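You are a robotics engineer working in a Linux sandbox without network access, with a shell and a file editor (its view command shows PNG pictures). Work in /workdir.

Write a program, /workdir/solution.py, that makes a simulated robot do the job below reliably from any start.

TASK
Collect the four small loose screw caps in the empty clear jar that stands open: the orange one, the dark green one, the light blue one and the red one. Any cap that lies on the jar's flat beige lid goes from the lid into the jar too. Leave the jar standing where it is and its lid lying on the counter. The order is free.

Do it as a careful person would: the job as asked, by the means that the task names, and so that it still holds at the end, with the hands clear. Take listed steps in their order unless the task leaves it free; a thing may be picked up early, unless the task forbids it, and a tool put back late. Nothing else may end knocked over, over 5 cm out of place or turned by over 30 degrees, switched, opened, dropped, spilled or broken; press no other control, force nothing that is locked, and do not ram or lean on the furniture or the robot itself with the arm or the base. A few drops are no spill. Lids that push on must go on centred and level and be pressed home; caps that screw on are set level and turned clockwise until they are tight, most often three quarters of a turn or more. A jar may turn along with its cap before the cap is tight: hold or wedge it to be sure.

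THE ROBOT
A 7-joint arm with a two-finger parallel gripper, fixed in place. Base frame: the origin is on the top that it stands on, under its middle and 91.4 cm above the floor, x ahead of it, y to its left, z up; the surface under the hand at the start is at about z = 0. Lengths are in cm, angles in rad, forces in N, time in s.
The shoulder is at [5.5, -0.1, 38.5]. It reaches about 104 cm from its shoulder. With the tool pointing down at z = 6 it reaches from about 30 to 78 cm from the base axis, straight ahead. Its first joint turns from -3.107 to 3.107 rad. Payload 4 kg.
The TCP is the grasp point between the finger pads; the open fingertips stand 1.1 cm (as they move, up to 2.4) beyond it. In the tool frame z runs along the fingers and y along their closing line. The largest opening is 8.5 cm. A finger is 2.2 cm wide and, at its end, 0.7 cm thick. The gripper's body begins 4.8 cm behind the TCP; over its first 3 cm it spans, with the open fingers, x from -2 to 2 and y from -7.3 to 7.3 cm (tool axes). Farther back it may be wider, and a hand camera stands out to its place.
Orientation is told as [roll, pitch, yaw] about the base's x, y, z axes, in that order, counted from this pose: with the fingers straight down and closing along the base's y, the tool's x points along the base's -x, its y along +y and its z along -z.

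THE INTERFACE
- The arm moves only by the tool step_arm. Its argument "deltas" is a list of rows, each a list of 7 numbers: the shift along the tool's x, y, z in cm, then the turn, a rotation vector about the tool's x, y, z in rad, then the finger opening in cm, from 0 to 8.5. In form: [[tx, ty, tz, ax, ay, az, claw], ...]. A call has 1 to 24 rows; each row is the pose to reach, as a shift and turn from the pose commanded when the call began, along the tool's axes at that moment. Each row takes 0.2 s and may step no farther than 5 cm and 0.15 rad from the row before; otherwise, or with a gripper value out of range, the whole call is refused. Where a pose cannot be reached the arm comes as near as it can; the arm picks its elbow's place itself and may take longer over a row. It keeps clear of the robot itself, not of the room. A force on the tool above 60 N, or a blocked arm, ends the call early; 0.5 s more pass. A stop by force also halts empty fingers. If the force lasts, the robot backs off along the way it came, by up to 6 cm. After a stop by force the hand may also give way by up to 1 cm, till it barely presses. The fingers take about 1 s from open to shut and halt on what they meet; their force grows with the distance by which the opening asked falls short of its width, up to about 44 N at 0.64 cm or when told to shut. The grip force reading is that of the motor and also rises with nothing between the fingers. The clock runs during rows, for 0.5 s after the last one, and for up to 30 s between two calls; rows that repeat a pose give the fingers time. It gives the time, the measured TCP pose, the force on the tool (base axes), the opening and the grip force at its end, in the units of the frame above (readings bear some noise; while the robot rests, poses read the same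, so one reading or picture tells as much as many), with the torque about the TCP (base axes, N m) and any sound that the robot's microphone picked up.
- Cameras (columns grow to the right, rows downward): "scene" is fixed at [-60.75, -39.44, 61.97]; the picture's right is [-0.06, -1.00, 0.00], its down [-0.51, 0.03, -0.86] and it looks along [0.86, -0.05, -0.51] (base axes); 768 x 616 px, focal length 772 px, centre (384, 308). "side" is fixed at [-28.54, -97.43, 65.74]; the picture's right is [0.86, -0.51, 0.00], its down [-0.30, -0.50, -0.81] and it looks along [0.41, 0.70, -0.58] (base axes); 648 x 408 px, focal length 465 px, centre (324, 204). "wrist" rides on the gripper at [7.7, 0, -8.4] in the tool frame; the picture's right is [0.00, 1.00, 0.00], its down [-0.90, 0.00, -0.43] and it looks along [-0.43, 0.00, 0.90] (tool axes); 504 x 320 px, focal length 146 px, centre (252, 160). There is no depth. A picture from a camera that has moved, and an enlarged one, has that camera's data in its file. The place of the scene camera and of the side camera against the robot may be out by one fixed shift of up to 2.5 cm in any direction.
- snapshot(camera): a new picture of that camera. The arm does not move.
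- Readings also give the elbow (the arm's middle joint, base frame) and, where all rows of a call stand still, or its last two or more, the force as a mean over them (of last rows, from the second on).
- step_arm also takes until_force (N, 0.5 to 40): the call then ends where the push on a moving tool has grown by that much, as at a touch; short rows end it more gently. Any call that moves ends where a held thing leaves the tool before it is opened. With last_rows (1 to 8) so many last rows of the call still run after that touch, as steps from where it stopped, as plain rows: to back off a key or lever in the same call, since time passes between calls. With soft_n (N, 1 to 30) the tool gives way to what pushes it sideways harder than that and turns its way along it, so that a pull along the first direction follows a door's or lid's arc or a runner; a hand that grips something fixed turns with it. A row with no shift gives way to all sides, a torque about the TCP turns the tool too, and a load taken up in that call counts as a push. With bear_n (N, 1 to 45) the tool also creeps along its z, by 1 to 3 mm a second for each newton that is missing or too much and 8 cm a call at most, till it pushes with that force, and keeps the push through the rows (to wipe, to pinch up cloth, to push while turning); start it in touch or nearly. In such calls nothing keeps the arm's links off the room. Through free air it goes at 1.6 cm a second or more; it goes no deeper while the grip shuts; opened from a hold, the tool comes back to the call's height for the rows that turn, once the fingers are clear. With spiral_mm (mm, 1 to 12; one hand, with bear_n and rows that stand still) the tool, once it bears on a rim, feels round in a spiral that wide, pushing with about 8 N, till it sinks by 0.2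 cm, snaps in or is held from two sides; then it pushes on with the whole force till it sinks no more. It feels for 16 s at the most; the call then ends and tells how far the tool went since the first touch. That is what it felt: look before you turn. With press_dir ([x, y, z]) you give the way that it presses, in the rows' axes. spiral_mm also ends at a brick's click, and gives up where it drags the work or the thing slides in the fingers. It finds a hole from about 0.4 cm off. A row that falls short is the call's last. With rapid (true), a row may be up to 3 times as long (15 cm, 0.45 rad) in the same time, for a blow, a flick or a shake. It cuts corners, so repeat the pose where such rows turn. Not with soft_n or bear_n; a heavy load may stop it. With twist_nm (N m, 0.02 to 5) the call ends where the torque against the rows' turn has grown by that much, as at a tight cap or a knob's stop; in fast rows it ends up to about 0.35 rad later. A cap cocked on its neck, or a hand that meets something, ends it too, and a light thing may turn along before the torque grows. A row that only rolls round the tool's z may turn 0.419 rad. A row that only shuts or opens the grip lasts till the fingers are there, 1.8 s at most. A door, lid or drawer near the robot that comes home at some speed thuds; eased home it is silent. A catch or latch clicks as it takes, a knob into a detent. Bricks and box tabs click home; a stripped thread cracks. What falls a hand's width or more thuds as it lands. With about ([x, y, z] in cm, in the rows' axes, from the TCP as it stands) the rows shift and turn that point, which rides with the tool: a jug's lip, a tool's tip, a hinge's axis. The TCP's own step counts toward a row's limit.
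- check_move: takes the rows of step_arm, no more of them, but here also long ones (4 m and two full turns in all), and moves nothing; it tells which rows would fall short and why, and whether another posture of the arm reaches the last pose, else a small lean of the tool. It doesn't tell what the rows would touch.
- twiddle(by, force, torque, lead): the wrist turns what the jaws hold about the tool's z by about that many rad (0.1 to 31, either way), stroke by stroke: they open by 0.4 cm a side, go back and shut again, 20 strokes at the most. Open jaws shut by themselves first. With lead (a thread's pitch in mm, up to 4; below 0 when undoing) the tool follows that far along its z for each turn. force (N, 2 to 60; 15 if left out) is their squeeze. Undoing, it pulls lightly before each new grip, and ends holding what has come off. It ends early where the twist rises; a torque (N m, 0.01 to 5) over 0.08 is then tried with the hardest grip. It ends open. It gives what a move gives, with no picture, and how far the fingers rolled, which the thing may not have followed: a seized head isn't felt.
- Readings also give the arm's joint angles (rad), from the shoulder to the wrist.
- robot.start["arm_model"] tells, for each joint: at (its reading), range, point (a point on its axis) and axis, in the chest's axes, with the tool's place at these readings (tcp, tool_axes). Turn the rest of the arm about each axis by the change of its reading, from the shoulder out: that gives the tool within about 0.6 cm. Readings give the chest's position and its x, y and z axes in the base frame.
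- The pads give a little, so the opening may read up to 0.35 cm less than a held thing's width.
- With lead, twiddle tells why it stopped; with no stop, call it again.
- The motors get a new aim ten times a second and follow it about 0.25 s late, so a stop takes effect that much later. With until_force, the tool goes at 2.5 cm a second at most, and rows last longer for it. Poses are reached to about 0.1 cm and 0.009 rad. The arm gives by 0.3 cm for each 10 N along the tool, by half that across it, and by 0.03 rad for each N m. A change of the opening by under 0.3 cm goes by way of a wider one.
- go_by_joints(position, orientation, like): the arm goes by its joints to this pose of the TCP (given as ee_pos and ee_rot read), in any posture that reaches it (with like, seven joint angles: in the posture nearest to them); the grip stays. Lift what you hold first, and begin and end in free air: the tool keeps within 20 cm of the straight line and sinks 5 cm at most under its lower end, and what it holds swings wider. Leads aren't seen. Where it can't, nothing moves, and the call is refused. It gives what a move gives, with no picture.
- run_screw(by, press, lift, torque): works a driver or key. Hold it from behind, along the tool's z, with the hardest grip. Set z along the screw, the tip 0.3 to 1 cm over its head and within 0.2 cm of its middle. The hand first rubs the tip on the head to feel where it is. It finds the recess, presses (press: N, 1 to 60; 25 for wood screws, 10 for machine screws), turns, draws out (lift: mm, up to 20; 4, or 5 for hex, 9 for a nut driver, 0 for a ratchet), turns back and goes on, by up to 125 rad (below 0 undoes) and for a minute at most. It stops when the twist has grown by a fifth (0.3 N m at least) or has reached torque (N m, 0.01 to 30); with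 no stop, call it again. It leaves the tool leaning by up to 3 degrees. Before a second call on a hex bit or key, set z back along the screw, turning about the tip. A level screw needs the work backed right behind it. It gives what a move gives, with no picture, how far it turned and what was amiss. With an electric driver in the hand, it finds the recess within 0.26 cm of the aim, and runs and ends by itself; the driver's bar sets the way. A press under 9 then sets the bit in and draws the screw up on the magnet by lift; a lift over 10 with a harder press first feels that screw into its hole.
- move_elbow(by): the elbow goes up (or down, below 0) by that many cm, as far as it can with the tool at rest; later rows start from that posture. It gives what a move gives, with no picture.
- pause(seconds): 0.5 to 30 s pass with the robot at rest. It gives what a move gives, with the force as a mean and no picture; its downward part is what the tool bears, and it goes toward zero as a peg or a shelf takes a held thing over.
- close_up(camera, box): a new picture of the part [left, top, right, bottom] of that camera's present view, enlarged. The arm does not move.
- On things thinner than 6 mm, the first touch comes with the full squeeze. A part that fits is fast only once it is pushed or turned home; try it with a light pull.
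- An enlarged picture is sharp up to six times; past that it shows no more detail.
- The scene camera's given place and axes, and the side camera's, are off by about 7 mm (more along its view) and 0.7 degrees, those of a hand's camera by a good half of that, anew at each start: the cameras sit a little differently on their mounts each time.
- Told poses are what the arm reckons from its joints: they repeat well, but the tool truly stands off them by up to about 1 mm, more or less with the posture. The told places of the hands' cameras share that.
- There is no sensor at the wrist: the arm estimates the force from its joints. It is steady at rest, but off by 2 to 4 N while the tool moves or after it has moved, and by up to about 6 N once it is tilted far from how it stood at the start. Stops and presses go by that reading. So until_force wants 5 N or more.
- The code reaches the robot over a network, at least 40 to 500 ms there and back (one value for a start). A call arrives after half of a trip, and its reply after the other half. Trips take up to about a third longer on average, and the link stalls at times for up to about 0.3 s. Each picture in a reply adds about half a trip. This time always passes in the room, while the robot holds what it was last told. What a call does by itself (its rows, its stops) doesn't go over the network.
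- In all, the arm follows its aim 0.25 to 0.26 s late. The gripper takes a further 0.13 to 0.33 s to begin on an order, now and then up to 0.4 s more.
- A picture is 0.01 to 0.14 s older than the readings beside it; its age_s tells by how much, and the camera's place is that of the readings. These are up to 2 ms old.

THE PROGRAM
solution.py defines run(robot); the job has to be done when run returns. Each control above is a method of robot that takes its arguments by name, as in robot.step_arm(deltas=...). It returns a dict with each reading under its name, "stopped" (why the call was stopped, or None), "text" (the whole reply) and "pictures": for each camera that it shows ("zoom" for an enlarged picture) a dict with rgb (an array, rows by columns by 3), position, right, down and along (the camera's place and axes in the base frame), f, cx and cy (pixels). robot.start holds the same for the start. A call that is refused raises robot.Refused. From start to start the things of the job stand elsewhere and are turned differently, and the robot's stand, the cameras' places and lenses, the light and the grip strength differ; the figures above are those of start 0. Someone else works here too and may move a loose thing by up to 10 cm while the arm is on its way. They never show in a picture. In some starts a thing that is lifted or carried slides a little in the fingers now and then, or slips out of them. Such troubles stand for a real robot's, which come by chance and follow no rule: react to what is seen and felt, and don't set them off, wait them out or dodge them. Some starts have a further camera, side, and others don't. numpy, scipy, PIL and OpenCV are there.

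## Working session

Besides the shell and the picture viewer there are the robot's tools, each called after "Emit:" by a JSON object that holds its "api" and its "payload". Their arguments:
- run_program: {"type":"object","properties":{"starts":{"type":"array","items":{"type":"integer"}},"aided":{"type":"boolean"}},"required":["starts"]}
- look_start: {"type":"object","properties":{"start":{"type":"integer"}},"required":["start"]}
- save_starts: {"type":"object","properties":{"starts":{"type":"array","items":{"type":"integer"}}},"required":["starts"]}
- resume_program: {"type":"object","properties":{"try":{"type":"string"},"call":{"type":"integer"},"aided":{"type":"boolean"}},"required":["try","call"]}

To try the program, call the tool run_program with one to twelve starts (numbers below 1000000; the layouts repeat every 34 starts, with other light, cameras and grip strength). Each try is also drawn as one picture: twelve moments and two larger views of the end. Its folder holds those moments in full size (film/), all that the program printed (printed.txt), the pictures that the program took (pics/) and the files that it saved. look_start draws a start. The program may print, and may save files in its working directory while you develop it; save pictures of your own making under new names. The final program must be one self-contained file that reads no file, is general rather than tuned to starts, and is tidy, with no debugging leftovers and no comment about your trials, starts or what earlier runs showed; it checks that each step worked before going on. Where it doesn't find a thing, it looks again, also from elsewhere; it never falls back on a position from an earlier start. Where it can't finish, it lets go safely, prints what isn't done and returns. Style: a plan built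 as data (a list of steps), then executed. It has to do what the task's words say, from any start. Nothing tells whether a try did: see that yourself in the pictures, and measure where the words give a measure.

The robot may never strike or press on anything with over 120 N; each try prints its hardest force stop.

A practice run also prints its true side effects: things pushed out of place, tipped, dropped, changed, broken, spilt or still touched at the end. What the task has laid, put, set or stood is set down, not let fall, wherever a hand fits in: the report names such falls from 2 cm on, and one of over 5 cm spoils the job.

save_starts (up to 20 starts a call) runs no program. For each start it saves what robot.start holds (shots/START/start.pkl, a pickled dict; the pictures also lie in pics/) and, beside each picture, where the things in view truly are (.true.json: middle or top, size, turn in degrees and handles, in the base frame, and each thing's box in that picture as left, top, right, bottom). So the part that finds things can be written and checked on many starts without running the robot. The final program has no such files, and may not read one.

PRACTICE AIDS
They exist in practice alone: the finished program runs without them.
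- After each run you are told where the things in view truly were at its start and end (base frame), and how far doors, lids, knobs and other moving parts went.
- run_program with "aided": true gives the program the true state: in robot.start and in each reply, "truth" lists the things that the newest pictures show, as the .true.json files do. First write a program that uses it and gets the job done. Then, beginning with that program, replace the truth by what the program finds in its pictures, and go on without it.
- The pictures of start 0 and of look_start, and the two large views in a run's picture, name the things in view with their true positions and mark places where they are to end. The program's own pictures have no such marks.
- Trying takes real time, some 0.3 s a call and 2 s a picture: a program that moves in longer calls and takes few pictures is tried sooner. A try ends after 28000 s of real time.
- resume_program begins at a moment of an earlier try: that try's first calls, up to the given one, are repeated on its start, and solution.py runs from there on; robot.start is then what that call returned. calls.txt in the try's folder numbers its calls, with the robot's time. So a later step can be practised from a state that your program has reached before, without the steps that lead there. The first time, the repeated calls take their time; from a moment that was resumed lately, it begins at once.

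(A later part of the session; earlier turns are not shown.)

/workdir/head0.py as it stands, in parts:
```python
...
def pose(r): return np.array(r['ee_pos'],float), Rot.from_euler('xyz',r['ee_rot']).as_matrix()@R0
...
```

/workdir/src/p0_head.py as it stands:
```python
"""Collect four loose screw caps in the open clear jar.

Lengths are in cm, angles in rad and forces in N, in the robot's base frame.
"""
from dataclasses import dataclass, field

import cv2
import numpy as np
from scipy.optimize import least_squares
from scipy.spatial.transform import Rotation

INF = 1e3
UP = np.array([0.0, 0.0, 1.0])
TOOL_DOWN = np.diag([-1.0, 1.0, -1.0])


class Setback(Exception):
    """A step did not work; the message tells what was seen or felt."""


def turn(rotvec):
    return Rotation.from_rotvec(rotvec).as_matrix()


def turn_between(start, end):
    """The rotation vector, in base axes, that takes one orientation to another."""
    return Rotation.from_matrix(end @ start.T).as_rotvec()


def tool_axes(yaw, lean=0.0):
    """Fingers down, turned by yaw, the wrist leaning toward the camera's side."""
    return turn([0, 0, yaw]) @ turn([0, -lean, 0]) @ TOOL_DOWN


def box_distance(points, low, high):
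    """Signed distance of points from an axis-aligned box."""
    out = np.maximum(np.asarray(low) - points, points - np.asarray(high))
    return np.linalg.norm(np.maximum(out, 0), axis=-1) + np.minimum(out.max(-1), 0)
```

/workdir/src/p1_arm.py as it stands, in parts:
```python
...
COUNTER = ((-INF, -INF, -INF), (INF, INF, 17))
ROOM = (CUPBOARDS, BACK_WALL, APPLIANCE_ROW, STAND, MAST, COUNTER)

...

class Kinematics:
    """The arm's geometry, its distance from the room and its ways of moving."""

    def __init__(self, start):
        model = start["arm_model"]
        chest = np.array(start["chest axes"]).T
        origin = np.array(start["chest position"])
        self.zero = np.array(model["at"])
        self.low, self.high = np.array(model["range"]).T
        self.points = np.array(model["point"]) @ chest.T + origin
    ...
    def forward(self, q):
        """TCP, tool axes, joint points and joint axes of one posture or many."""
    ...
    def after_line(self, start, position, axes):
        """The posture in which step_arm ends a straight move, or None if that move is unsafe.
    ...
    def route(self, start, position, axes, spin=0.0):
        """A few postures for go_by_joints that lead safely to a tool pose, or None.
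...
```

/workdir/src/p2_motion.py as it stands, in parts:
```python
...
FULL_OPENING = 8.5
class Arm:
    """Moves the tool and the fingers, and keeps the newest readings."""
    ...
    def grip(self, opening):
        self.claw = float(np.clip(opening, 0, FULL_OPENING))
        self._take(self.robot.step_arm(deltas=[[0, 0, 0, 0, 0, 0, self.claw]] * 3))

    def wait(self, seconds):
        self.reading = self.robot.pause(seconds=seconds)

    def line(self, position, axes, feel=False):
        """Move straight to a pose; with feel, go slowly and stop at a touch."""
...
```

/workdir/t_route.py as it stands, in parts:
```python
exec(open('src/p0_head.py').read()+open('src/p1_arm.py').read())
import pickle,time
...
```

```bash
cd /workdir; python3 - <<'EOF'
p='src/p1_arm.py'
s=open(p).read()
s=s.replace('''class Kinematics:
    """The arm's geometry''','''@dataclass
class Pose:
    """A tool pose in free air, and how far the tool is to go straight down from it."""
    position: np.ndarray
    axes: np.ndarray
    dip: float = 0.0


class Kinematics:
    """The arm's geometry''')
s+='''
    def way(self, start, pose):
        """The postures to pass by joints before a straight move to a pose, or None if no way is safe."""
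        def goes_straight(q):
            q = self.after_line(q, pose.position, pose.axes)
            return q is not None and self.after_line(q, pose.position - pose.dip * UP, pose.axes) is not None

        if goes_straight(start):
            return []
        routes = (self.route(start, pose.position, pose.axes, spin) for spin in (0, 2 * np.pi, -2 * np.pi))
        return next((stops for stops in routes if stops and goes_straight(stops[-1])), None)
'''
open(p,'w').write(s)
EOF
cat > src/p4_grasp.py <<'EOF'


# ---------------------------------------------------------------- grasps

SPARE_OPENING = 2.2
TIP_GAP = 0.3
PAD_HALF_WIDTH = 1.1

# The hand behind the fingers, as boxes in the tool frame: body, wrist, camera, its bracket, back box.
HAND_BOXES = (((-2, -7.3, -9.5), (2, 7.3, -4.8)), ((-4.5, -4.5, -22), (4.5, 4.5, -9.5)),
              ((4, -1.6, -13), (10.3, 1.6, -7.5)), ((4, -5, -17), (9, 5, -13.5)), ((-6, -1.6, -14), (-3.5, 1.6, -8.5)))


def tip_reach(opening):
    """How far the fingertips stand beyond the TCP; they swing out as they close."""
    return np.sqrt(5.75 ** 2 - (opening / 2 - 0.57) ** 2) - 3.3


def hand_points(opening):
    """Points that fill the hand, in the tool frame."""
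    half, tip = opening / 2, tip_reach(opening)
    finger = (((-PAD_HALF_WIDTH, half, tip - 1), (PAD_HALF_WIDTH, half + 0.7, tip)),
              ((-PAD_HALF_WIDTH, half, tip - 3.75), (PAD_HALF_WIDTH, half + 1.5, tip - 1)),
              ((-2, half, -4.8), (2, half + 3.1, tip - 3.75)))
    grids = [np.meshgrid(*(np.linspace(a, b, int(b - a) + 2) for a, b in zip(*box))) for box in finger + HAND_BOXES]
    points = np.vstack([np.stack(grid, -1).reshape(-1, 3) for grid in grids])
    return np.vstack([points, points * [1, -1, 1]])


def cylinder_gap(points, thing, centre):
    """The least distance of points from a thing that stands upright at this centre."""
    radial = np.linalg.norm(points[:, :2] - centre[:2], axis=1)
    corner = (thing.diameter / 2, centre[2] + thing.height / 2)
    return box_distance(np.c_[radial, points[:, 2]], (-INF, -INF), corner).min()


def grasp_position(cap, centre, axes):
    """Where the TCP goes so that the pads close on a cap, their tips just above what it lies on."""
    along = axes[:, 2]
    tip = np.array(centre) + 0.5 * along
    tip[2] = max(centre[2] - cap.height / 2, 0) + TIP_GAP + PAD_HALF_WIDTH * abs(axes[2, 0])
    return tip - tip_reach(cap.diameter) * along


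def grasp_poses(cap, places, present, blocked):
    """Poses above a cap from which the hand can go down on it, the best first.

    A good one keeps the hand well off the jar and the other caps, leans and turns little,
    and does not close along a line that was blocked before.
    """
    hand = hand_points(cap.diameter + SPARE_OPENING)
    others = [other for other in CAPS if other is not cap and other in places]
    ranked = []
    for yaw in np.radians(np.arange(-180, 180, 15)):
        for lean in (0.0, 0.25, 0.5):
            axes = tool_axes(yaw, lean)
            position = grasp_position(cap, places[cap], axes)
            points = position + hand @ axes.T
            gap = min(cylinder_gap(points, JAR, places[JAR]), *(box_distance(points, *box).min() for box in FURNITURE))
            if gap < 0.5:
                continue
            cost = 4 * max(2.0 - gap, 0) + 6 * lean + 0.2 * abs(yaw) + 0.2 * np.linalg.norm(turn_between(present, axes))
            cost += sum(5 * max(1.0 - cylinder_gap(points, other, places[other]), 0) for other in others)
            cost += sum(4 * abs(axes[:, 1] @ line) ** 4 for line in blocked)
            dip = HOVER_HEIGHT - position[2]
            ranked.append((cost, Pose(position + dip * UP, axes, dip)))
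    return [pose for _, pose in sorted(ranked, key=lambda entry: entry[0])]
EOF
cat > src/p0b_things.py <<'EOF'


# ---------------------------------------------------------------- the things

@dataclass(frozen=True)
class Thing:
    name: str
    diameter: float
    height: float


JAR = Thing("jar", 9.6, 15.8)
RING_RADIUS, RING_HEIGHT = 4.0, 14.2  # the beige ring round the jar's neck

# The widest goes in first, so that no cap hides a later one in the jar.
CAPS = (Thing("light blue cap", 4.2, 1.8), Thing("red cap", 3.6, 2.8),
        Thing("dark green cap", 3.2, 1.6), Thing("orange cap", 2.7, 1.6))

HOVER_HEIGHT = JAR.height + 6.5
SURVEY_HEIGHT = 32.0
EOF
sed -i 's/^ROOM = (CUPBOARDS, BACK_WALL, APPLIANCE_ROW, STAND, MAST, COUNTER)/FURNITURE = (CUPBOARDS, BACK_WALL, APPLIANCE_ROW, STAND, MAST)\nROOM = FURNITURE + (COUNTER,)/' src/p1_arm.py
cat > t_seq.py <<'EOF'
exec(''.join(open(f'src/{n}.py').read() for n in ['p0_head','p0b_things','p1_arm','p2_motion','p4_grasp']))
import pickle,time,json,sys
np.set_printoptions(precision=2,suppress=True,linewidth=200)
def truth(i):
    t=json.load(open(f'shots/{i}/pics/000_scene.true.json'))['things']; pl={}
    for th in t:
        for c in CAPS+(JAR,):
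            if 'size' in th and abs(th['size'][0]-c.diameter)<0.12 and abs(th['size'][2]-c.height)<.1: pl[c]=np.array(th['centre'])
    return pl
print(tool_axes(0,0.5))
for i in map(int,sys.argv[1:]) if len(sys.argv)>1 else range(40):
    s=pickle.load(open(f'shots/{i}/start.pkl','rb')); k=Kinematics(s); q=np.array(s['joint angles']); pl=truth(i); t=time.time(); log=[]
    def travel(poses,tag):
        global q
        for n,p in enumerate(poses[:12]):
            st=k.way(q,p)
            if st is None: continue
            if st: q=st[-1]
            q=k.after_line(q,p.position,p.axes)
            yaw=np.degrees(Rotation.from_matrix(p.axes@TOOL_DOWN).as_euler('xyz'))
            log.append(f'{tag}#{n}:{yaw[2]:.0f}/{yaw[1]:.0f}{"J"*len(st)}')
            return p
        log.append(tag+':FAIL')
    c=np.mean([pl[x] for x in CAPS],0); c[2]=SURVEY_HEIGHT
    travel([Pose(c+[0,8,0],tool_axes(0))],'s'); e0=k.forward(q)[2][3]
    travel([Pose(c+[0,-8,0],tool_axes(0))],'s')
    travel([Pose(c,tool_axes(y)) for y in (np.pi/2,-np.pi/2)],'s')
    for cap in CAPS:
        p=travel(grasp_poses(cap,pl,k.forward(q)[1],[]),cap.name.split()[-2][0])
        if p is None: continue
        j=pl[JAR].copy(); j[2]=HOVER_HEIGHT; pl.pop(cap)
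        travel([Pose(j,p.axes,4)],'j')
    print(i,'%.1fs'%(time.time()-t),e0,' '.join(log))
EOF
python3 t_seq.py
```

```text
[[-0.88  0.    0.48]
 [ 0.    1.    0.  ]
 [-0.48  0.   -0.88]]
0 1.2s [  6.68 -10.05  79.34] s#0:0/0 s#0:0/0J s#0:90/0 b#0:0/-14 j#0:0/-14 r#0:30/-14 j#0:30/-14 g#0:60/0 j#0:60/0 o#0:0/0 j#0:0/0
1 1.1s [ 6.12 -5.49 80.21] s#0:0/0 s#0:0/0J s#0:90/0 b#0:0/-14 j#0:0/-14 r#0:30/-14 j#0:30/-14 g#0:60/0 j#0:60/0 o#0:0/0 j#0:0/0
2 1.1s [ 4.24 -9.57 79.4 ] s#0:0/0 s#0:0/0 s#0:90/0 b#0:0/-14 j#0:0/-14 r#0:30/-14 j#0:30/-14 g#0:60/0 j#0:60/0 o#0:0/0 j#0:0/0
3 1.1s [ 4.17 -5.08 80.2 ] s#0:0/0 s#0:0/0 s#0:90/0 b#0:0/-14 j#0:0/-14 r#0:30/-14 j#0:30/-14 g#0:60/0 j#0:60/0 o#0:0/0 j#0:0/0
4 1.0s [ 5.28 -5.3  80.22] s#0:0/0 s#0:0/0 s#0:90/0 b#0:0/-14 j#0:0/-14 r#0:30/-14 j#0:30/-14 g#0:60/0 j#0:60/0 o#0:0/0 j#0:0/0
5 1.4s [ 29.68 -31.84  52.61] s#0:0/0JJJ s#0:0/0J s#0:90/0J b#0:0/-14J j#0:0/-14 r#0:30/-14 j#0:30/-14 g#0:60/0 j#0:60/0 o#0:0/0J j#0:0/0
6 1.1s [ 5.21 -9.77 79.41] s#0:0/0 s#0:0/0 s#0:90/0 b#0:0/-14 j#0:0/-14 r#0:30/-14 j#0:30/-14 g#0:60/0 j#0:60/0 o#0:0/0J j#0:0/0
7 11.0s [ 28.5  -32.65  52.67] s#0:0/0JJJ s#0:0/0 s#0:90/0 b#0:0/-14 j#0:0/-14 r#11:60/0 j#0:60/0 g#0:60/0J j#0:60/0 o#0:0/0J j#0:0/0
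8 1.5s [ 29.43 -31.99  52.64] s#0:0/0JJJ s#0:0/0J s#0:90/0J b#0:0/-14J j#0:0/-14 r#0:30/-14 j#0:30/-14 g#0:60/0 j#0:60/0 o#0:0/0 j#0:0/0
9 1.1s [ 4.51 -9.64 79.42] s#0:0/0 s#0:0/0 s#0:90/0 b#0:0/-14 j#0:0/-14 r#0:30/-14 j#0:30/-14 g#0:60/0 j#0:60/0 o#0:0/0 j#0:0/0
10 1.1s [ 4.52 -9.65 79.43] s#0:0/0 s#0:0/0 s#0:90/0 b#0:0/-14 j#0:0/-14 r#0:30/-14 j#0:30/-14 g#0:60/0 j#0:60/0 o#0:0/0 j#0:0/0
11 1.1s [ 5.18 -5.28 80.23] s#0:0/0 s#0:0/0 s#0:90/0 b#0:0/-14 j#0:0/-14 r#0:30/-14 j#0:30/-14 g#0:60/0 j#0:60/0 o#0:0/0 j#0:0/0
12 10.0s [  4.2  -13.86  78.19] s#0:0/0 s#0:0/0 s#0:90/0 b#0:0/-14 j#0:0/-14 r#11:60/0 j#0:60/0 g#0:60/0 j#0:60/0 o#0:0/0 j#0:0/0
13 1.8s [-4.15 -8.96 78.36] s#0:0/0JJJ s#0:0/0 s#0:90/0 b#0:0/-14 j#0:0/-14 r#0:30/-14 j#0:30/-14 g#0:60/0 j#0:60/0 o#0:0/0 j#0:0/0
14 1.1s [ 0.8  -9.15 79.23] s#0:0/0 s#0:0/0 s#0:90/0 b#0:0/-14 j#0:0/-14 r#0:30/-14 j#0:30/-14 g#0:60/0 j#0:60/0 o#0:0/0 j#0:0/0
15 1.0s [ 4.05 -9.56 79.41] s#0:0/0 s#0:0/0 s#0:90/0 b#0:0/-14 j#0:0/-14 r#0:30/-14 j#0:30/-14 g#0:60/0 j#0:60/0 o#0:0/0 j#0:0/0
16 1.4s [ 29.69 -31.81  52.63] s#0:0/0JJJ s#0:0/0J s#0:90/0J b#0:0/-14J j#0:0/-14 r#0:30/-14 j#0:30/-14 g#0:60/0 j#0:60/0 o#0:0/0J j#0:0/0
17 1.1s [ 6.34 -9.98 79.37] s#0:0/0 s#0:0/0 s#0:90/0 b#0:0/-14 j#0:0/-14 r#0:30/-14 j#0:30/-14 g#0:60/0 j#0:60/0 o#0:0/0J j#0:0/0
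18 9.8s [  6.04 -14.16  78.1 ] s#0:0/0 s#0:0/0 s#0:90/0 b#0:0/-14 j#0:0/-14 r#11:60/0 j#0:60/0 g#0:60/0 j#0:60/0 o#0:0/0J j#0:0/0
19 1.4s [ 29.42 -31.99  52.64] s#0:0/0JJJ s#0:0/0J s#0:90/0J b#0:0/-14J j#0:0/-14 r#0:30/-14 j#0:30/-14 g#0:60/0 j#0:60/0 o#0:0/0 j#0:0/0
20 9.9s [  4.04 -13.82  78.17] s#0:0/0 s#0:0/0 s#0:90/0 b#0:0/-14 j#0:0/-14 r#11:60/0 j#0:60/0 g#0:60/0 j#0:60/0 o#0:0/0 j#0:0/0
21 1.0s [ 4.71 -9.67 79.41] s#0:0/0 s#0:0/0 s#0:90/0 b#0:0/-14 j#0:0/-14 r#0:30/-14 j#0:30/-14 g#0:60/0 j#0:60/0 o#0:0/0 j#0:0/0
22 1.4s [ 29.44 -32.02  52.64] s#0:0/0JJJ s#0:0/0J s#0:90/0J b#0:0/-14J j#0:0/-14 r#0:30/-14 j#0:30/-14 g#0:60/0 j#0:60/0 o#0:0/0 j#0:0/0
23 1.1s [ 3.2  -9.42 79.4 ] s#0:0/0 s#0:0/0 s#0:90/0 b#0:0/-14 j#0:0/-14 r#0:30/-14 j#0:30/-14 g#0:60/0 j#0:60/0 o#0:0/0 j#0:0/0
24 1.1s [ 3.92 -5.05 80.21] s#0:0/0 s#0:0/0 s#0:90/0 b#0:0/-14 j#0:0/-14 r#0:30/-14 j#0:30/-14 g#0:60/0 j#0:60/0 o#0:0/0 j#0:0/0
25 1.1s [ 3.9  -9.52 79.4 ] s#0:0/0 s#0:0/0 s#0:90/0 b#0:0/-14 j#0:0/-14 r#0:30/-14 j#0:30/-14 g#0:60/0 j#0:60/0 o#0:0/0 j#0:0/0
26 1.8s [-3.94 -8.95 78.4 ] s#0:0/0JJJ s#0:0/0 s#0:90/0 b#0:0/-14 j#0:0/-14 r#0:30/-14 j#0:30/-14 g#0:60/0 j#0:60/0 o#0:0/0 j#0:0/0
27 1.0s [ 3.77 -5.02 80.21] s#0:0/0 s#0:0/0 s#0:90/0 b#0:0/-14 j#0:0/-14 r#0:30/-14 j#0:30/-14 g#0:60/0 j#0:60/0 o#0:0/0 j#0:0/0
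28 1.0s [ 4.24 -5.09 80.21] s#0:0/0 s#0:0/0 s#0:90/0 b#0:0/-14 j#0:0/-14 r#0:30/-14 j#0:30/-14 g#0:60/0 j#0:60/0 o#0:0/0 j#0:0/0
29 1.0s [ 4.91 -9.7  79.41] s#0:0/0 s#0:0/0 s#0:90/0 b#0:0/-14 j#0:0/-14 r#0:30/-14 j#0:30/-14 g#0:60/0 j#0:60/0 o#0:0/0 j#0:0/0
30 1.1s [ 6.31 -9.97 79.37] s#0:0/0 s#0:0/0 s#0:90/0 b#0:0/-14 j#0:0/-14 r#0:30/-14 j#0:30/-14 g#0:60/0 j#0:60/0 o#0:0/0J j#0:0/0
31 1.0s [ 2.78 -9.37 79.37] s#0:0/0 s#0:0/0 s#0:90/0 b#0:0/-14 j#0:0/-14 r#0:30/-14 j#0:30/-14 g#0:60/0 j#0:60/0 o#0:0/0 j#0:0/0
32 1.3s [ 29.44 -32.    52.65] s#0:0/0JJJ s#0:0/0J s#0:90/0J b#0:0/-14J j#0:0/-14 r#0:30/-14 j#0:30/-14 g#0:60/0 j#0:60/0 o#0:0/0 j#0:0/0
33 1.1s [ 3.98 -9.54 79.41] s#0:0/0 s#0:0/0 s#0:90/0 b#0:0/-14 j#0:0/-14 r#0:30/-14 j#0:30/-14 g#0:60/0 j#0:60/0 o#0:0/0 j#0:0/0
34 1.1s [ 2.72 -9.37 79.38] s#0:0/0 s#0:0/0 s#0:90/0 b#0:0/-14 j#0:0/-14 r#0:30/-14 j#0:30/-14 g#0:60/0 j#0:60/0 o#0:0/0 j#0:0/0
35 1.5s [ 29.68 -31.82  52.61] s#0:0/0JJJ s#0:0/0J s#0:90/0J b#0:0/-14J j#0:0/-14 r#0:30/-14 j#0:30/-14 g#0:60/0 j#0:60/0 o#0:0/0J j#0:0/0
36 1.1s [ 4.12 -9.56 79.41] s#0:0/0 s#0:0/0 s#0:90/0 b#0:0/-14 j#0:0/-14 r#0:30/-14 j#0:30/-14 g#0:60/0 j#0:60/0 o#0:0/0 j#0:0/0
37 1.5s [ 29.68 -31.83  52.61] s#0:0/0JJJ s#0:0/0J s#0:90/0J b#0:0/-14J j#0:0/-14 r#0:30/-14 j#0:30/-14 g#0:60/0 j#0:60/0 o#0:0/0J j#0:0/0
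38 1.1s [ 3.97 -5.05 80.22] s#0:0/0 s#0:0/0 s#0:90/0 b#0:0/-14 j#0:0/-14 r#0:30/-14 j#0:30/-14 g#0:60/0 j#0:60/0 o#0:0/0 j#0:0/0
39 3.0s [-2.41 -4.42 79.5 ] s#0:0/0JJJ s#0:0/0 s#0:90/0 b#0:0/-14 j#0:0/-14 r#0:30/-14 j#0:30/-14 g#0:60/0 j#0:60/0 o#2:30/0 j#0:30/0
```

```bash
cd /workdir; python3 - <<'EOF'
p='src/p4_grasp.py'
s=open(p).read()
s=s.replace("cost = 4 * max(2.0 - gap, 0) + 6 * lean + 0.2 * abs(yaw) + 0.2 * np.linalg.norm(turn_between(present, axes))",
"cost = 2 / min(gap, 3) + 8 * lean + 0.1 * abs(yaw) + 0.1 * np.linalg.norm(turn_between(present, axes))")
open(p,'w').write(s)
EOF
python3 t_seq.py 0 5 7 12 39 13
cat > src/p3a_view.py <<'EOF'


# ---------------------------------------------------------------- pictures

@dataclass
class View:
    """A picture with its camera: place, axes (right, down, along as columns) and lens matrix."""
    rgb: np.ndarray
    origin: np.ndarray
    axes: np.ndarray
    lens: np.ndarray

    @classmethod
    def of(cls, picture):
        axes = np.column_stack([picture["right"], picture["down"], picture["along"]])
        lens = np.array([[picture["f"], 0, picture["cx"] - 0.5], [0, picture["f"], picture["cy"] - 0.5], [0, 0, 1]])
        return cls(picture["rgb"], np.array(picture["position"]), axes, lens)

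    @property
    def size(self):
        return np.array(self.rgb.shape[1::-1])

    def remounted(self, error):
        """The same view with the camera shifted and turned, along and about its own axes."""
        return replace(self, origin=self.origin + self.axes @ error[:3], axes=self.axes @ turn(error[3:]))

    def pixels(self, points):
        seen = (points - self.origin) @ self.axes @ self.lens.T
        return seen[..., :2] / np.maximum(seen[..., 2:], 1e-3)

    def rays(self, pixels):
        rays = np.insert(np.asarray(pixels, float), 2, 1.0, axis=-1) @ np.linalg.inv(self.lens).T @ self.axes.T
        return rays / np.linalg.norm(rays, axis=-1, keepdims=True)

    def on_level(self, pixels, height):
        rays = self.rays(pixels)
        return self.origin + rays * (height - self.origin[2]) / rays[..., 2:]
EOF
cat > dev_collect.py <<'EOF'

from dataclasses import replace
import pickle
LOG=[]
def run(robot):
    np.set_printoptions(precision=2,suppress=True,linewidth=200)
    arm=Arm(robot); pl={}; full={}
    v0=View.of(robot.start['pictures']['wrist'])
    mount=(arm.axes.T@(v0.origin-arm.position), arm.axes.T@v0.axes)
    def note(r,tag):
        for t in r.get('truth',[]):
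            if 'size' not in t: continue
            key=None
            for c in CAPS+(JAR,):
                if abs(t['size'][0]-c.diameter)<0.12 and abs(t['size'][2]-c.height)<.1: key=c
            if key is None:
                key='lid' if abs(t['size'][0]-8.2)<.1 else None
            if key is None: print('odd',t); continue
            c=np.array(t['centre']); nm=key if key=='lid' else key.name
            if key in pl and np.linalg.norm(c-pl[key])>0.3 and key is not held[0]: print('  MOVED',tag,arm.reading['time'],nm,pl[key],c,t['tilt'],'tcp',arm.position)
            pl[key]=c; full[nm]=t
    held=[None]
    def keep(p,tag,r):
        d={k:v for k,v in p.items() if k!='rgb'}; d['png']=cv2.imencode('.png',p['rgb'][...,::-1])[1].tobytes()
        LOG.append(dict(tag=tag,pic=d,truth=dict(full),tcp=arm.position,axes=arm.axes,opening=arm.opening))
    def look(tag,target,zoom):
        v=replace(v0,origin=arm.position+arm.axes@mount[0],axes=arm.axes@mount[1])
        half=v.size/zoom/2; m=np.clip(v.pixels(np.array(target)),half,v.size-half)
        r=robot.close_up(camera='wrist',box=np.r_[m-half,m+half].round().astype(int).tolist())
        note(r,tag); keep(r['pictures']['zoom'],tag,r)
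    def scene(tag):
        r=robot.snapshot(camera='scene'); note(r,tag); keep(r['pictures']['scene'],tag,r)
    def say(tag):
        r=arm.reading; print(tag,r['time'],r['ee_pos'],'F',r['force'],'open',r['opening'],r['grasp_force'],'el',r['elbow'],r['stopped'],[l for l in r['text'].split('\n') if 'hear' in l])
    try:
        note(robot.start,'start'); keep(robot.start['pictures']['scene'],'scene',None)
        c=np.mean([pl[x] for x in CAPS],0); g=c.copy(); c[2]=SURVEY_HEIGHT
        arm.travel([Pose(c+[0,8,0],tool_axes(0))]); say('s1'); look('survey',g,2)
        arm.travel([Pose(c+[0,-8,0],tool_axes(0))]); look('survey',g,2)
        arm.travel([Pose(c+[0,2,0],tool_axes(y)) for y in (np.pi/2,-np.pi/2)]); say('s3'); look('survey',g,2)
        todo=list(CAPS); n=0
        while todo and n<8:
            cap=todo[0]; n+=1
            try:
                p=arm.travel(grasp_poses(cap,{k:v for k,v in pl.items() if k in todo or k is JAR},arm.axes,[]))
                arm.grip(cap.diameter+SPARE_OPENING); was=pl[cap]; say('hover '+cap.name)
                look('hover '+cap.name,was,1.5)
                if np.linalg.norm(pl[cap]-was)>.5: continue
                low=p.position-p.dip*UP
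                arm.line(low+(cap.height+2.5)*UP,p.axes,feel=True); look('near '+cap.name,was,2)
                if np.linalg.norm(pl[cap]-was)>.5: raise Setback('moved')
                arm.line(low,p.axes,feel=True); held[0]=cap
                arm.grip(0); say('grip'); look('grip '+cap.name,was,2); o=pl[cap]-arm.position
                arm.line(p.position,p.axes); say('lift')
                j=pl[JAR].copy(); j[2]=HOVER_HEIGHT
                p=arm.travel([Pose(j,p.axes,4)]); look('carry '+cap.name,[*j[:2],RING_HEIGHT],1.5); say('carry'); print('   slid',pl[cap]-arm.position-o,full[cap.name]['tilt'])
                j=pl[JAR].copy(); j[2]=JAR.height+0.3+tip_reach(cap.diameter)
                arm.line(j,p.axes,feel=True)
                arm.grip(arm.opening+1.2); say('open')
                j[2]=HOVER_HEIGHT; arm.line(j,p.axes); arm.claw=FULL_OPENING
                j[:2]-=(p.axes@mount[0])[:2]; j[2]+=2
                arm.travel([Pose(j,p.axes)]); look('check '+cap.name,[*pl[JAR][:2],2],2); held[0]=None
                print('   in jar',pl[cap]-pl[JAR],full[cap.name]['tilt'])
                if np.linalg.norm((pl[cap]-pl[JAR])[:2])<4.8: todo.pop(0)
            except Setback as e:
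                print('SETBACK',e); say('sb'); print(arm.reading['text'][:400]); held[0]=None
                arm.wait(2); arm.grip(cap.diameter+SPARE_OPENING)
                arm.line(np.r_[arm.position[:2],SURVEY_HEIGHT],arm.axes); look('after setback',pl[cap],1.5); scene('scene after setback')
        arm.travel([Pose(c,tool_axes(0))]); look('end',g,2); scene('scene end')
    finally:
        pickle.dump(LOG,open('log.pkl','wb'))
EOF
sed -i 's/from dataclasses import dataclass, field/from dataclasses import dataclass, replace/' src/p0_head.py
cat src/p0_head.py src/p0b_things.py src/p1_arm.py src/p2_motion.py src/p3a_view.py src/p4_grasp.py dev_collect.py > solution.py; python3 -c "import solution"
```

```text
[[-0.88  0.    0.48]
 [ 0.    1.    0.  ]
 [-0.48  0.   -0.88]]
0 1.2s [  6.68 -10.05  79.34] s#0:0/0 s#0:0/0J s#0:90/0 b#0:-30/0 j#0:-30/0 r#0:60/0 j#0:60/0 g#0:75/0 j#0:75/0 o#0:30/0 j#0:30/0
5 1.6s [ 29.68 -31.84  52.61] s#0:0/0JJJ s#0:0/0J s#0:90/0J b#0:-30/0J j#0:-30/0 r#0:60/0 j#0:60/0 g#0:75/0J j#0:75/0 o#0:30/0J j#0:30/0
7 1.4s [ 28.5  -32.65  52.67] s#0:0/0JJJ s#0:0/0 s#0:90/0 b#0:-30/0J j#0:-30/0 r#0:60/0 j#0:60/0 g#0:75/0 j#0:75/0 o#0:30/0 j#0:30/0
12 1.1s [  4.2  -13.86  78.19] s#0:0/0 s#0:0/0 s#0:90/0 b#0:-30/0 j#0:-30/0 r#0:60/0 j#0:60/0 g#0:75/0 j#0:75/0 o#0:30/0 j#0:30/0
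39 1.9s [-2.41 -4.42 79.5 ] s#0:0/0JJJ s#0:0/0 s#0:90/0 b#0:-30/0 j#0:-30/0 r#0:60/0 j#0:60/0 g#0:75/0 j#0:75/0 o#0:30/0 j#0:30/0
13 1.9s [-4.15 -8.96 78.36] s#0:0/0JJJ s#0:0/0 s#0:90/0 b#0:-30/0 j#0:-30/0 r#0:60/0 j#0:60/0 g#0:75/0 j#0:75/0 o#0:30/0 j#0:30/0
```

Emit:
{"api": "run_program", "payload": {"starts": [3,4,5,6,7,8,11,12,13,14,16,39], "aided": true}}

```text
start 3: the program ran to its end; ended at 122 s after 75 calls; force stops 0; side effects: none; picture: runs/009_start3/film.png
truly, at the start (base frame, cm): orange bottle cap middle [3.0, -32.0, 2.3], turned -90.0 degrees; clear jar middle [1.0, -47.0, 7.9], turned -90.0 degrees; lid middle [3.0, -28.2, 2.3], turned -90.0 degrees; lid middle [-6.0, -37.0, 0.9], turned -90.0 degrees; lid middle [0.0, -59.0, 1.4], turned -90.0 degrees; lid middle [3.0, -30.0, 0.8], turned -90.0 degrees
truly, at the end (base frame, cm): orange bottle cap middle [1.4, -47.3, 3.5], turned -130.0 degrees; clear jar middle [1.0, -47.0, 7.9], turned -90.0 degrees; lid middle [3.4, -49.0, 2.0], turned -130.0 degrees; lid middle [1.0, -47.1, 1.3], turned -88.0 degrees; lid middle [-0.7, -45.5, 3.5], turned -105.0 degrees; lid middle [3.0, -30.0, 0.7], turned -90.0 degrees; kettle lid middle [33.0, -23.6, 21.5], turned to -0.0 degrees (shut 0.0, open 82.0); kettle switch middle [23.3, -28.8, 3.8], turned to 0.0 degrees (shut 0.0, open 14.0); kitchen scale tare button middle [14.4, -57.5, 1.9], slid to -0.0 (shut 0.0, open 0.2); kitchen scale middle [23.0, -52.0, 0.9], turned -90.0 degrees; kettle middle [33.0, -26.4, 11.4], turned -90.0 degrees; lid middle [41.5, -45.0, 15.4], turned -90.0 degrees
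truly, parts that move: kettle lid turns from 0 (shut) to 82 (open) degrees: -0 at the start, -0 to -0 on the way, -0 at the end; kettle switch turns from 0 (shut) to 14 (open) degrees: 0 at the start, 0 to 0 on the way, 0 at the end; kitchen scale tare button slides from 0 (shut) to 2 (open) mm: -0 at the start, -0 to -0 on the way, -0 at the end; toaster cancel button slides from 0 (shut) to 2 (open) mm: -0 at the start, -0 to -0 on the way, -0 at the end; toaster browning dial turns from 0 (shut) to 250 (open) degrees: 100 at the start, 100 to 100 on the way, 100 at the end
.4], 'size': [21.9, 15.6, 19.6], 'yaw': -90.0, 'tilt': 0, 'foot_top_z': [1.6, 21.2], 'handles': [[33.0, -35.7, 12.9]]}
odd {'name': 'lid', 'centre': [41.5, -45.0, 15.4], 'size': [7.7, 7.6, 1.5], 'yaw': -90.0, 'tilt': 0, 'foot_top_z': [14.7, 16.2]}
odd {'name': 'oil bottle', 'centre': [41.1, -54.8, 10.9], 'size': [6.0, 6.0, 21.8], 'yaw': -14.0, 'tilt': 0, 'foot_top_z': [0.0, 21.8]}
odd {'name': 'jar of rice', 'centre': [41.5, -45.0, 7.9], 'size': [9.0, 9.0, 15.8], 'yaw': -90.0, 'tilt': 0, 'foot_top_z': [0.0, 15.8]}
carry 113.3 [1.05, -47.1, 22.29] F [1.0, 0.5, 0.2] open 2.6 34.9 el [-7.9, -22.8, 71.0] None []
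   slid [ 0.05 -0.01  0.08] 0
open 117.3 [0.95, -46.95, 18.52] F [1.0, -0.2, 0.5] open 3.8 0.0 el [-8.01, -24.61, 69.7] None ['heard: thud']
odd {'name': 'kitchen scale', 'centre': [23.0, -52.0, 0.9], 'size': [17.0, 22.0, 1.8], 'yaw': -90.0, 'tilt': 0, 'foot_top_z': [0.0, 1.8]}
odd {'name': 'kettle', 'centre': [33.0, -26.4, 11.4], 'size': [21.9, 15.6, 19.6], 'yaw': -90.0, 'tilt': 0, 'foot_top_z': [1.6, 21.2], 'handles': [[33.0, -35.7, 12.9]]}
odd {'name': 'lid', 'centre': [41.5, -45.0, 15.4], 'size': [7.7, 7.6, 1.5], 'yaw': -90.0, 'tilt': 0, 'foot_top_z': [14.7, 16.2]}
odd {'name': 'jar of rice', 'centre': [41.5, -45.0, 7.9], 'size': [9.0, 9.0, 15.8], 'yaw': -90.0, 'tilt': 0, 'foot_top_z': [0.0, 15.8]}
odd {'name': 'bread board', 'centre': [17.0, -72.0, 0.6], 'size': [17.0, 19.0, 1.2], 'yaw': -90.0, 'tilt': 0, 'foot_top_z': [0.0, 1.2]}
odd {'name': 'oil bottle', 'centre': [41.1, -54.8, 10.9], 'size': [6.0, 6.0, 21.8], 'yaw': -14.0, 'tilt': 0, 'foot_top_z': [0.0, 21.8]}
   in jar [ 0.4 -0.3 -4.4] 90
odd {'name': 'kitchen scale', 'centre': [23.0, -52.0, 0.9], 'size': [17.0, 22.0, 1.8], 'yaw': -90.0, 'tilt': 0, 'foot_top_z': [0.0, 1.8]}
odd {'name': 'kettle', 'centre': [33.0, -26.4, 11.4], 'size': [21.9, 15.6, 19.6], 'yaw': -90.0, 'tilt': 0, 'foot_top_z': [1.6, 21.2], 'handles': [[33.0, -35.7, 12.9]]}
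odd {'name': 'lid', 'centre': [41.5, -45.0, 15.4], 'size': [7.7, 7.6, 1.5], 'yaw': -90.0, 'tilt': 0, 'foot_top_z': [14.7, 16.2]}
odd {'name': 'kitchen scale', 'centre': [23.0, -52.0, 0.9], 'size': [17.0, 22.0, 1.8], 'yaw': -90.0, 'tilt': 0, 'foot_top_z': [0.0, 1.8]}
odd {'name': 'kettle', 'centre': [33.0, -26.4, 11.4], 'size': [21.9, 15.6, 19.6], 'yaw': -90.0, 'tilt': 0, 'foot_top_z': [1.6, 21.2], 'handles': [[33.0, -35.7, 12.9]]}
odd {'name': 'lid', 'centre': [41.5, -45.0, 15.4], 'size': [7.7, 7.6, 1.5], 'yaw': -90.0, 'tilt': 0, 'foot_top_z': [14.7, 16.2]}

start 4: the program ran to its end; ended at 116 s after 74 calls; force stops 0; side effects: none; picture: runs/009_start4/film.png
truly, at the start (base frame, cm): orange bottle cap middle [3.0, -32.0, 2.3], turned -90.0 degrees; clear jar middle [1.0, -47.0, 7.9], turned -90.0 degrees; lid middle [3.0, -28.2, 2.3], turned -90.0 degrees; lid middle [-6.0, -37.0, 0.9], turned -90.0 degrees; lid middle [0.0, -59.0, 1.4], turned -90.0 degrees; kettle lid middle [33.0, -23.6, 21.5], turned to -0.0 degrees (shut 0.0, open 82.0); lid middle [41.5, -45.0, 15.4], turned -90.0 degrees; kettle switch middle [23.3, -28.8, 3.8], turned to 0.0 degrees (shut 0.0, open 14.0); kettle middle [33.0, -26.4, 11.4], turned -90.0 degrees
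truly, at the end (base frame, cm): orange bottle cap middle [0.9, -47.0, 7.4], turned -95.0 degrees; clear jar middle [1.0, -47.0, 7.9], turned -90.0 degrees; lid middle [1.0, -46.7, 5.8], turned -89.0 degrees; lid middle [1.0, -47.1, 1.3], turned -88.0 degrees; lid middle [1.2, -47.0, 3.6], turned -94.0 degrees; lid middle [3.0, -30.0, 0.7], turned -90.0 degrees; kettle lid middle [33.0, -23.6, 21.5], turned to -0.0 degrees (shut 0.0, open 82.0); kettle switch middle [23.3, -28.8, 3.8], turned to 0.0 degrees (shut 0.0, open 14.0); kitchen scale tare button middle [14.4, -57.5, 1.9], slid to -0.0 (shut 0.0, open 0.2); kitchen scale middle [23.0, -52.0, 0.9], turned -90.0 degrees; kettle middle [33.0, -26.4, 11.4], turned -90.0 degrees; lid middle [41.5, -45.0, 15.4], turned -90.0 degrees
truly, parts that move: kettle lid turns from 0 (shut) to 82 (open) degrees: -0 at the start, -0 to -0 on the way, -0 at the end; kettle switch turns from 0 (shut) to 14 (open) degrees: 0 at the start, 0 to 0 on the way, 0 at the end; kitchen scale tare button slides from 0 (shut) to 2 (open) mm: -0 at the start, -0 to -0 on the way, -0 at the end; toaster cancel button slides from 0 (shut) to 2 (open) mm: -0 at the start, -0 to -0 on the way, -0 at the end; toaster browning dial turns from 0 (shut) to 250 (open) degrees: 100 at the start, 100 to 100 on the way, 100 at the end; plate drawer slides from 0 (shut) to 450 (open) mm: 0 at the start, 0 to 0 on the way, 0 at the end
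.0, -72.0, 0.6], 'size': [17.0, 19.0, 1.2], 'yaw': -90.0, 'tilt': 0, 'foot_top_z': [0.0, 1.2]}
odd {'name': 'kettle', 'centre': [33.0, -26.4, 11.4], 'size': [21.9, 15.6, 19.6], 'yaw': -90.0, 'tilt': 0, 'foot_top_z': [1.6, 21.2], 'handles': [[33.0, -35.7, 12.9]]}
odd {'name': 'lid', 'centre': [41.5, -45.0, 15.4], 'size': [7.7, 7.6, 1.5], 'yaw': -90.0, 'tilt': 0, 'foot_top_z': [14.7, 16.2]}
odd {'name': 'jar of rice', 'centre': [41.5, -45.0, 7.9], 'size': [9.0, 9.0, 15.8], 'yaw': -90.0, 'tilt': 0, 'foot_top_z': [0.0, 15.8]}
carry 107.6 [1.09, -47.03, 22.25] F [2.0, 1.8, -1.2] open 2.65 41.2 el [-4.4, -22.7, 72.41] None []
   slid [-0.13 -0.03  0.02] 0
open 111.4 [0.98, -47.02, 18.59] F [-0.5, 0.4, -0.1] open 3.82 0.0 el [-4.41, -24.6, 71.01] None []
odd {'name': 'kitchen scale', 'centre': [23.0, -52.0, 0.9], 'size': [17.0, 22.0, 1.8], 'yaw': -90.0, 'tilt': 0, 'foot_top_z': [0.0, 1.8]}
odd {'name': 'kettle', 'centre': [33.0, -26.4, 11.4], 'size': [21.9, 15.6, 19.6], 'yaw': -90.0, 'tilt': 0, 'foot_top_z': [1.6, 21.2], 'handles': [[33.0, -35.7, 12.9]]}
odd {'name': 'lid', 'centre': [41.5, -45.0, 15.4], 'size': [7.7, 7.6, 1.5], 'yaw': -90.0, 'tilt': 0, 'foot_top_z': [14.7, 16.2]}
odd {'name': 'jar of rice', 'centre': [41.5, -45.0, 7.9], 'size': [9.0, 9.0, 15.8], 'yaw': -90.0, 'tilt': 0, 'foot_top_z': [0.0, 15.8]}
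odd {'name': 'bread board', 'centre': [17.0, -72.0, 0.6], 'size': [17.0, 19.0, 1.2], 'yaw': -90.0, 'tilt': 0, 'foot_top_z': [0.0, 1.2]}
odd {'name': 'kettle base', 'centre': [33.0, -23.2, 1.2], 'size': [17.9, 17.9, 2.3], 'yaw': -90.0, 'tilt': 0, 'foot_top_z': [0.0, 2.3]}
   in jar [-0.1  0.  -0.5] 0
odd {'name': 'kitchen scale', 'centre': [23.0, -52.0, 0.9], 'size': [17.0, 22.0, 1.8], 'yaw': -90.0, 'tilt': 0, 'foot_top_z': [0.0, 1.8]}
odd {'name': 'kettle', 'centre': [33.0, -26.4, 11.4], 'size': [21.9, 15.6, 19.6], 'yaw': -90.0, 'tilt': 0, 'foot_top_z': [1.6, 21.2], 'handles': [[33.0, -35.7, 12.9]]}
odd {'name': 'lid', 'centre': [41.5, -45.0, 15.4], 'size': [7.7, 7.6, 1.5], 'yaw': -90.0, 'tilt': 0, 'foot_top_z': [14.7, 16.2]}
odd {'name': 'kitchen scale', 'centre': [23.0, -52.0, 0.9], 'size': [17.0, 22.0, 1.8], 'yaw': -90.0, 'tilt': 0, 'foot_top_z': [0.0, 1.8]}
odd {'name': 'kettle', 'centre': [33.0, -26.4, 11.4], 'size': [21.9, 15.6, 19.6], 'yaw': -90.0, 'tilt': 0, 'foot_top_z': [1.6, 21.2], 'handles': [[33.0, -35.7, 12.9]]}
odd {'name': 'lid', 'centre': [41.5, -45.0, 15.4], 'size': [7.7, 7.6, 1.5], 'yaw': -90.0, 'tilt': 0, 'foot_top_z': [14.7, 16.2]}

start 5: the program ran to its end; ended at 145 s after 80 calls; force stops 0; side effects: none; picture: runs/009_start5/film.png
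truly, at the start (base frame, cm): orange bottle cap middle [3.0, -32.0, 2.3], turned -90.0 degrees; clear jar middle [1.0, -47.0, 7.9], turned -90.0 degrees; lid middle [3.0, -28.2, 2.3], turned -90.0 degrees; lid middle [-6.0, -37.0, 0.9], turned -90.0 degrees; lid middle [0.0, -59.0, 1.4], turned -90.0 degrees; lid middle [41.5, -45.0, 15.4], turned -90.0 degrees; kettle lid middle [33.0, -23.6, 21.5], turned to -0.0 degrees (shut 0.0, open 82.0); jar of rice middle [41.5, -45.0, 7.9], turned -90.0 degrees; oil bottle middle [43.8, -54.8, 10.9], turned 92.0 degrees; kettle middle [33.0, -26.4, 11.4], turned -90.0 degrees; kitchen scale middle [23.0, -52.0, 0.9], turned -90.0 degrees; kettle switch middle [23.3, -28.8, 3.8], turned to 0.0 degrees (shut 0.0, open 14.0); kitchen scale tare button middle [14.4, -57.5, 1.9], slid to -0.0 (shut 0.0, open 0.2); kettle base plug middle [48.8, -14.0, 21.6], turned -90.0 degrees; kettle base middle [33.0, -23.2, 1.2], turned -90.0 degrees; cereal bowl middle [37.0, -70.0, 3.4], turned -90.0 degrees
truly, at the end (base frame, cm): orange bottle cap middle [3.8, -47.9, 3.0], turned -36.0 degrees; clear jar middle [1.0, -47.0, 7.9], turned -90.0 degrees; lid middle [3.3, -45.0, 2.0], turned -41.0 degrees; lid middle [0.8, -47.0, 1.3], turned -89.0 degrees; lid middle [-0.8, -48.5, 3.5], turned -95.0 degrees; lid middle [3.0, -30.0, 0.7], turned -90.0 degrees; kettle lid middle [33.0, -23.6, 21.5], turned to -0.0 degrees (shut 0.0, open 82.0); kettle switch middle [23.3, -28.8, 3.8], turned to 0.0 degrees (shut 0.0, open 14.0); kitchen scale tare button middle [14.4, -57.5, 1.9], slid to -0.0 (shut 0.0, open 0.2); kitchen scale middle [23.0, -52.0, 0.9], turned -90.0 degrees; kettle middle [33.0, -26.4, 11.4], turned -90.0 degrees
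truly, parts that move: kettle lid turns from 0 (shut) to 82 (open) degrees: -0 at the start, -0 to -0 on the way, -0 at the end; kettle switch turns from 0 (shut) to 14 (open) degrees: 0 at the start, 0 to 0 on the way, 0 at the end; kitchen scale tare button slides from 0 (shut) to 2 (open) mm: -0 at the start, -0 to -0 on the way, -0 at the end; toaster cancel button slides from 0 (shut) to 2 (open) mm: -0 at the start, -0 to -0 on the way, -0 at the end; toaster browning dial turns from 0 (shut) to 250 (open) degrees: 100 at the start, 100 to 100 on the way, 100 at the end; plate drawer slides from 0 (shut) to 450 (open) mm: 0 at the start, 0 to 0 on the way, 0 at the end
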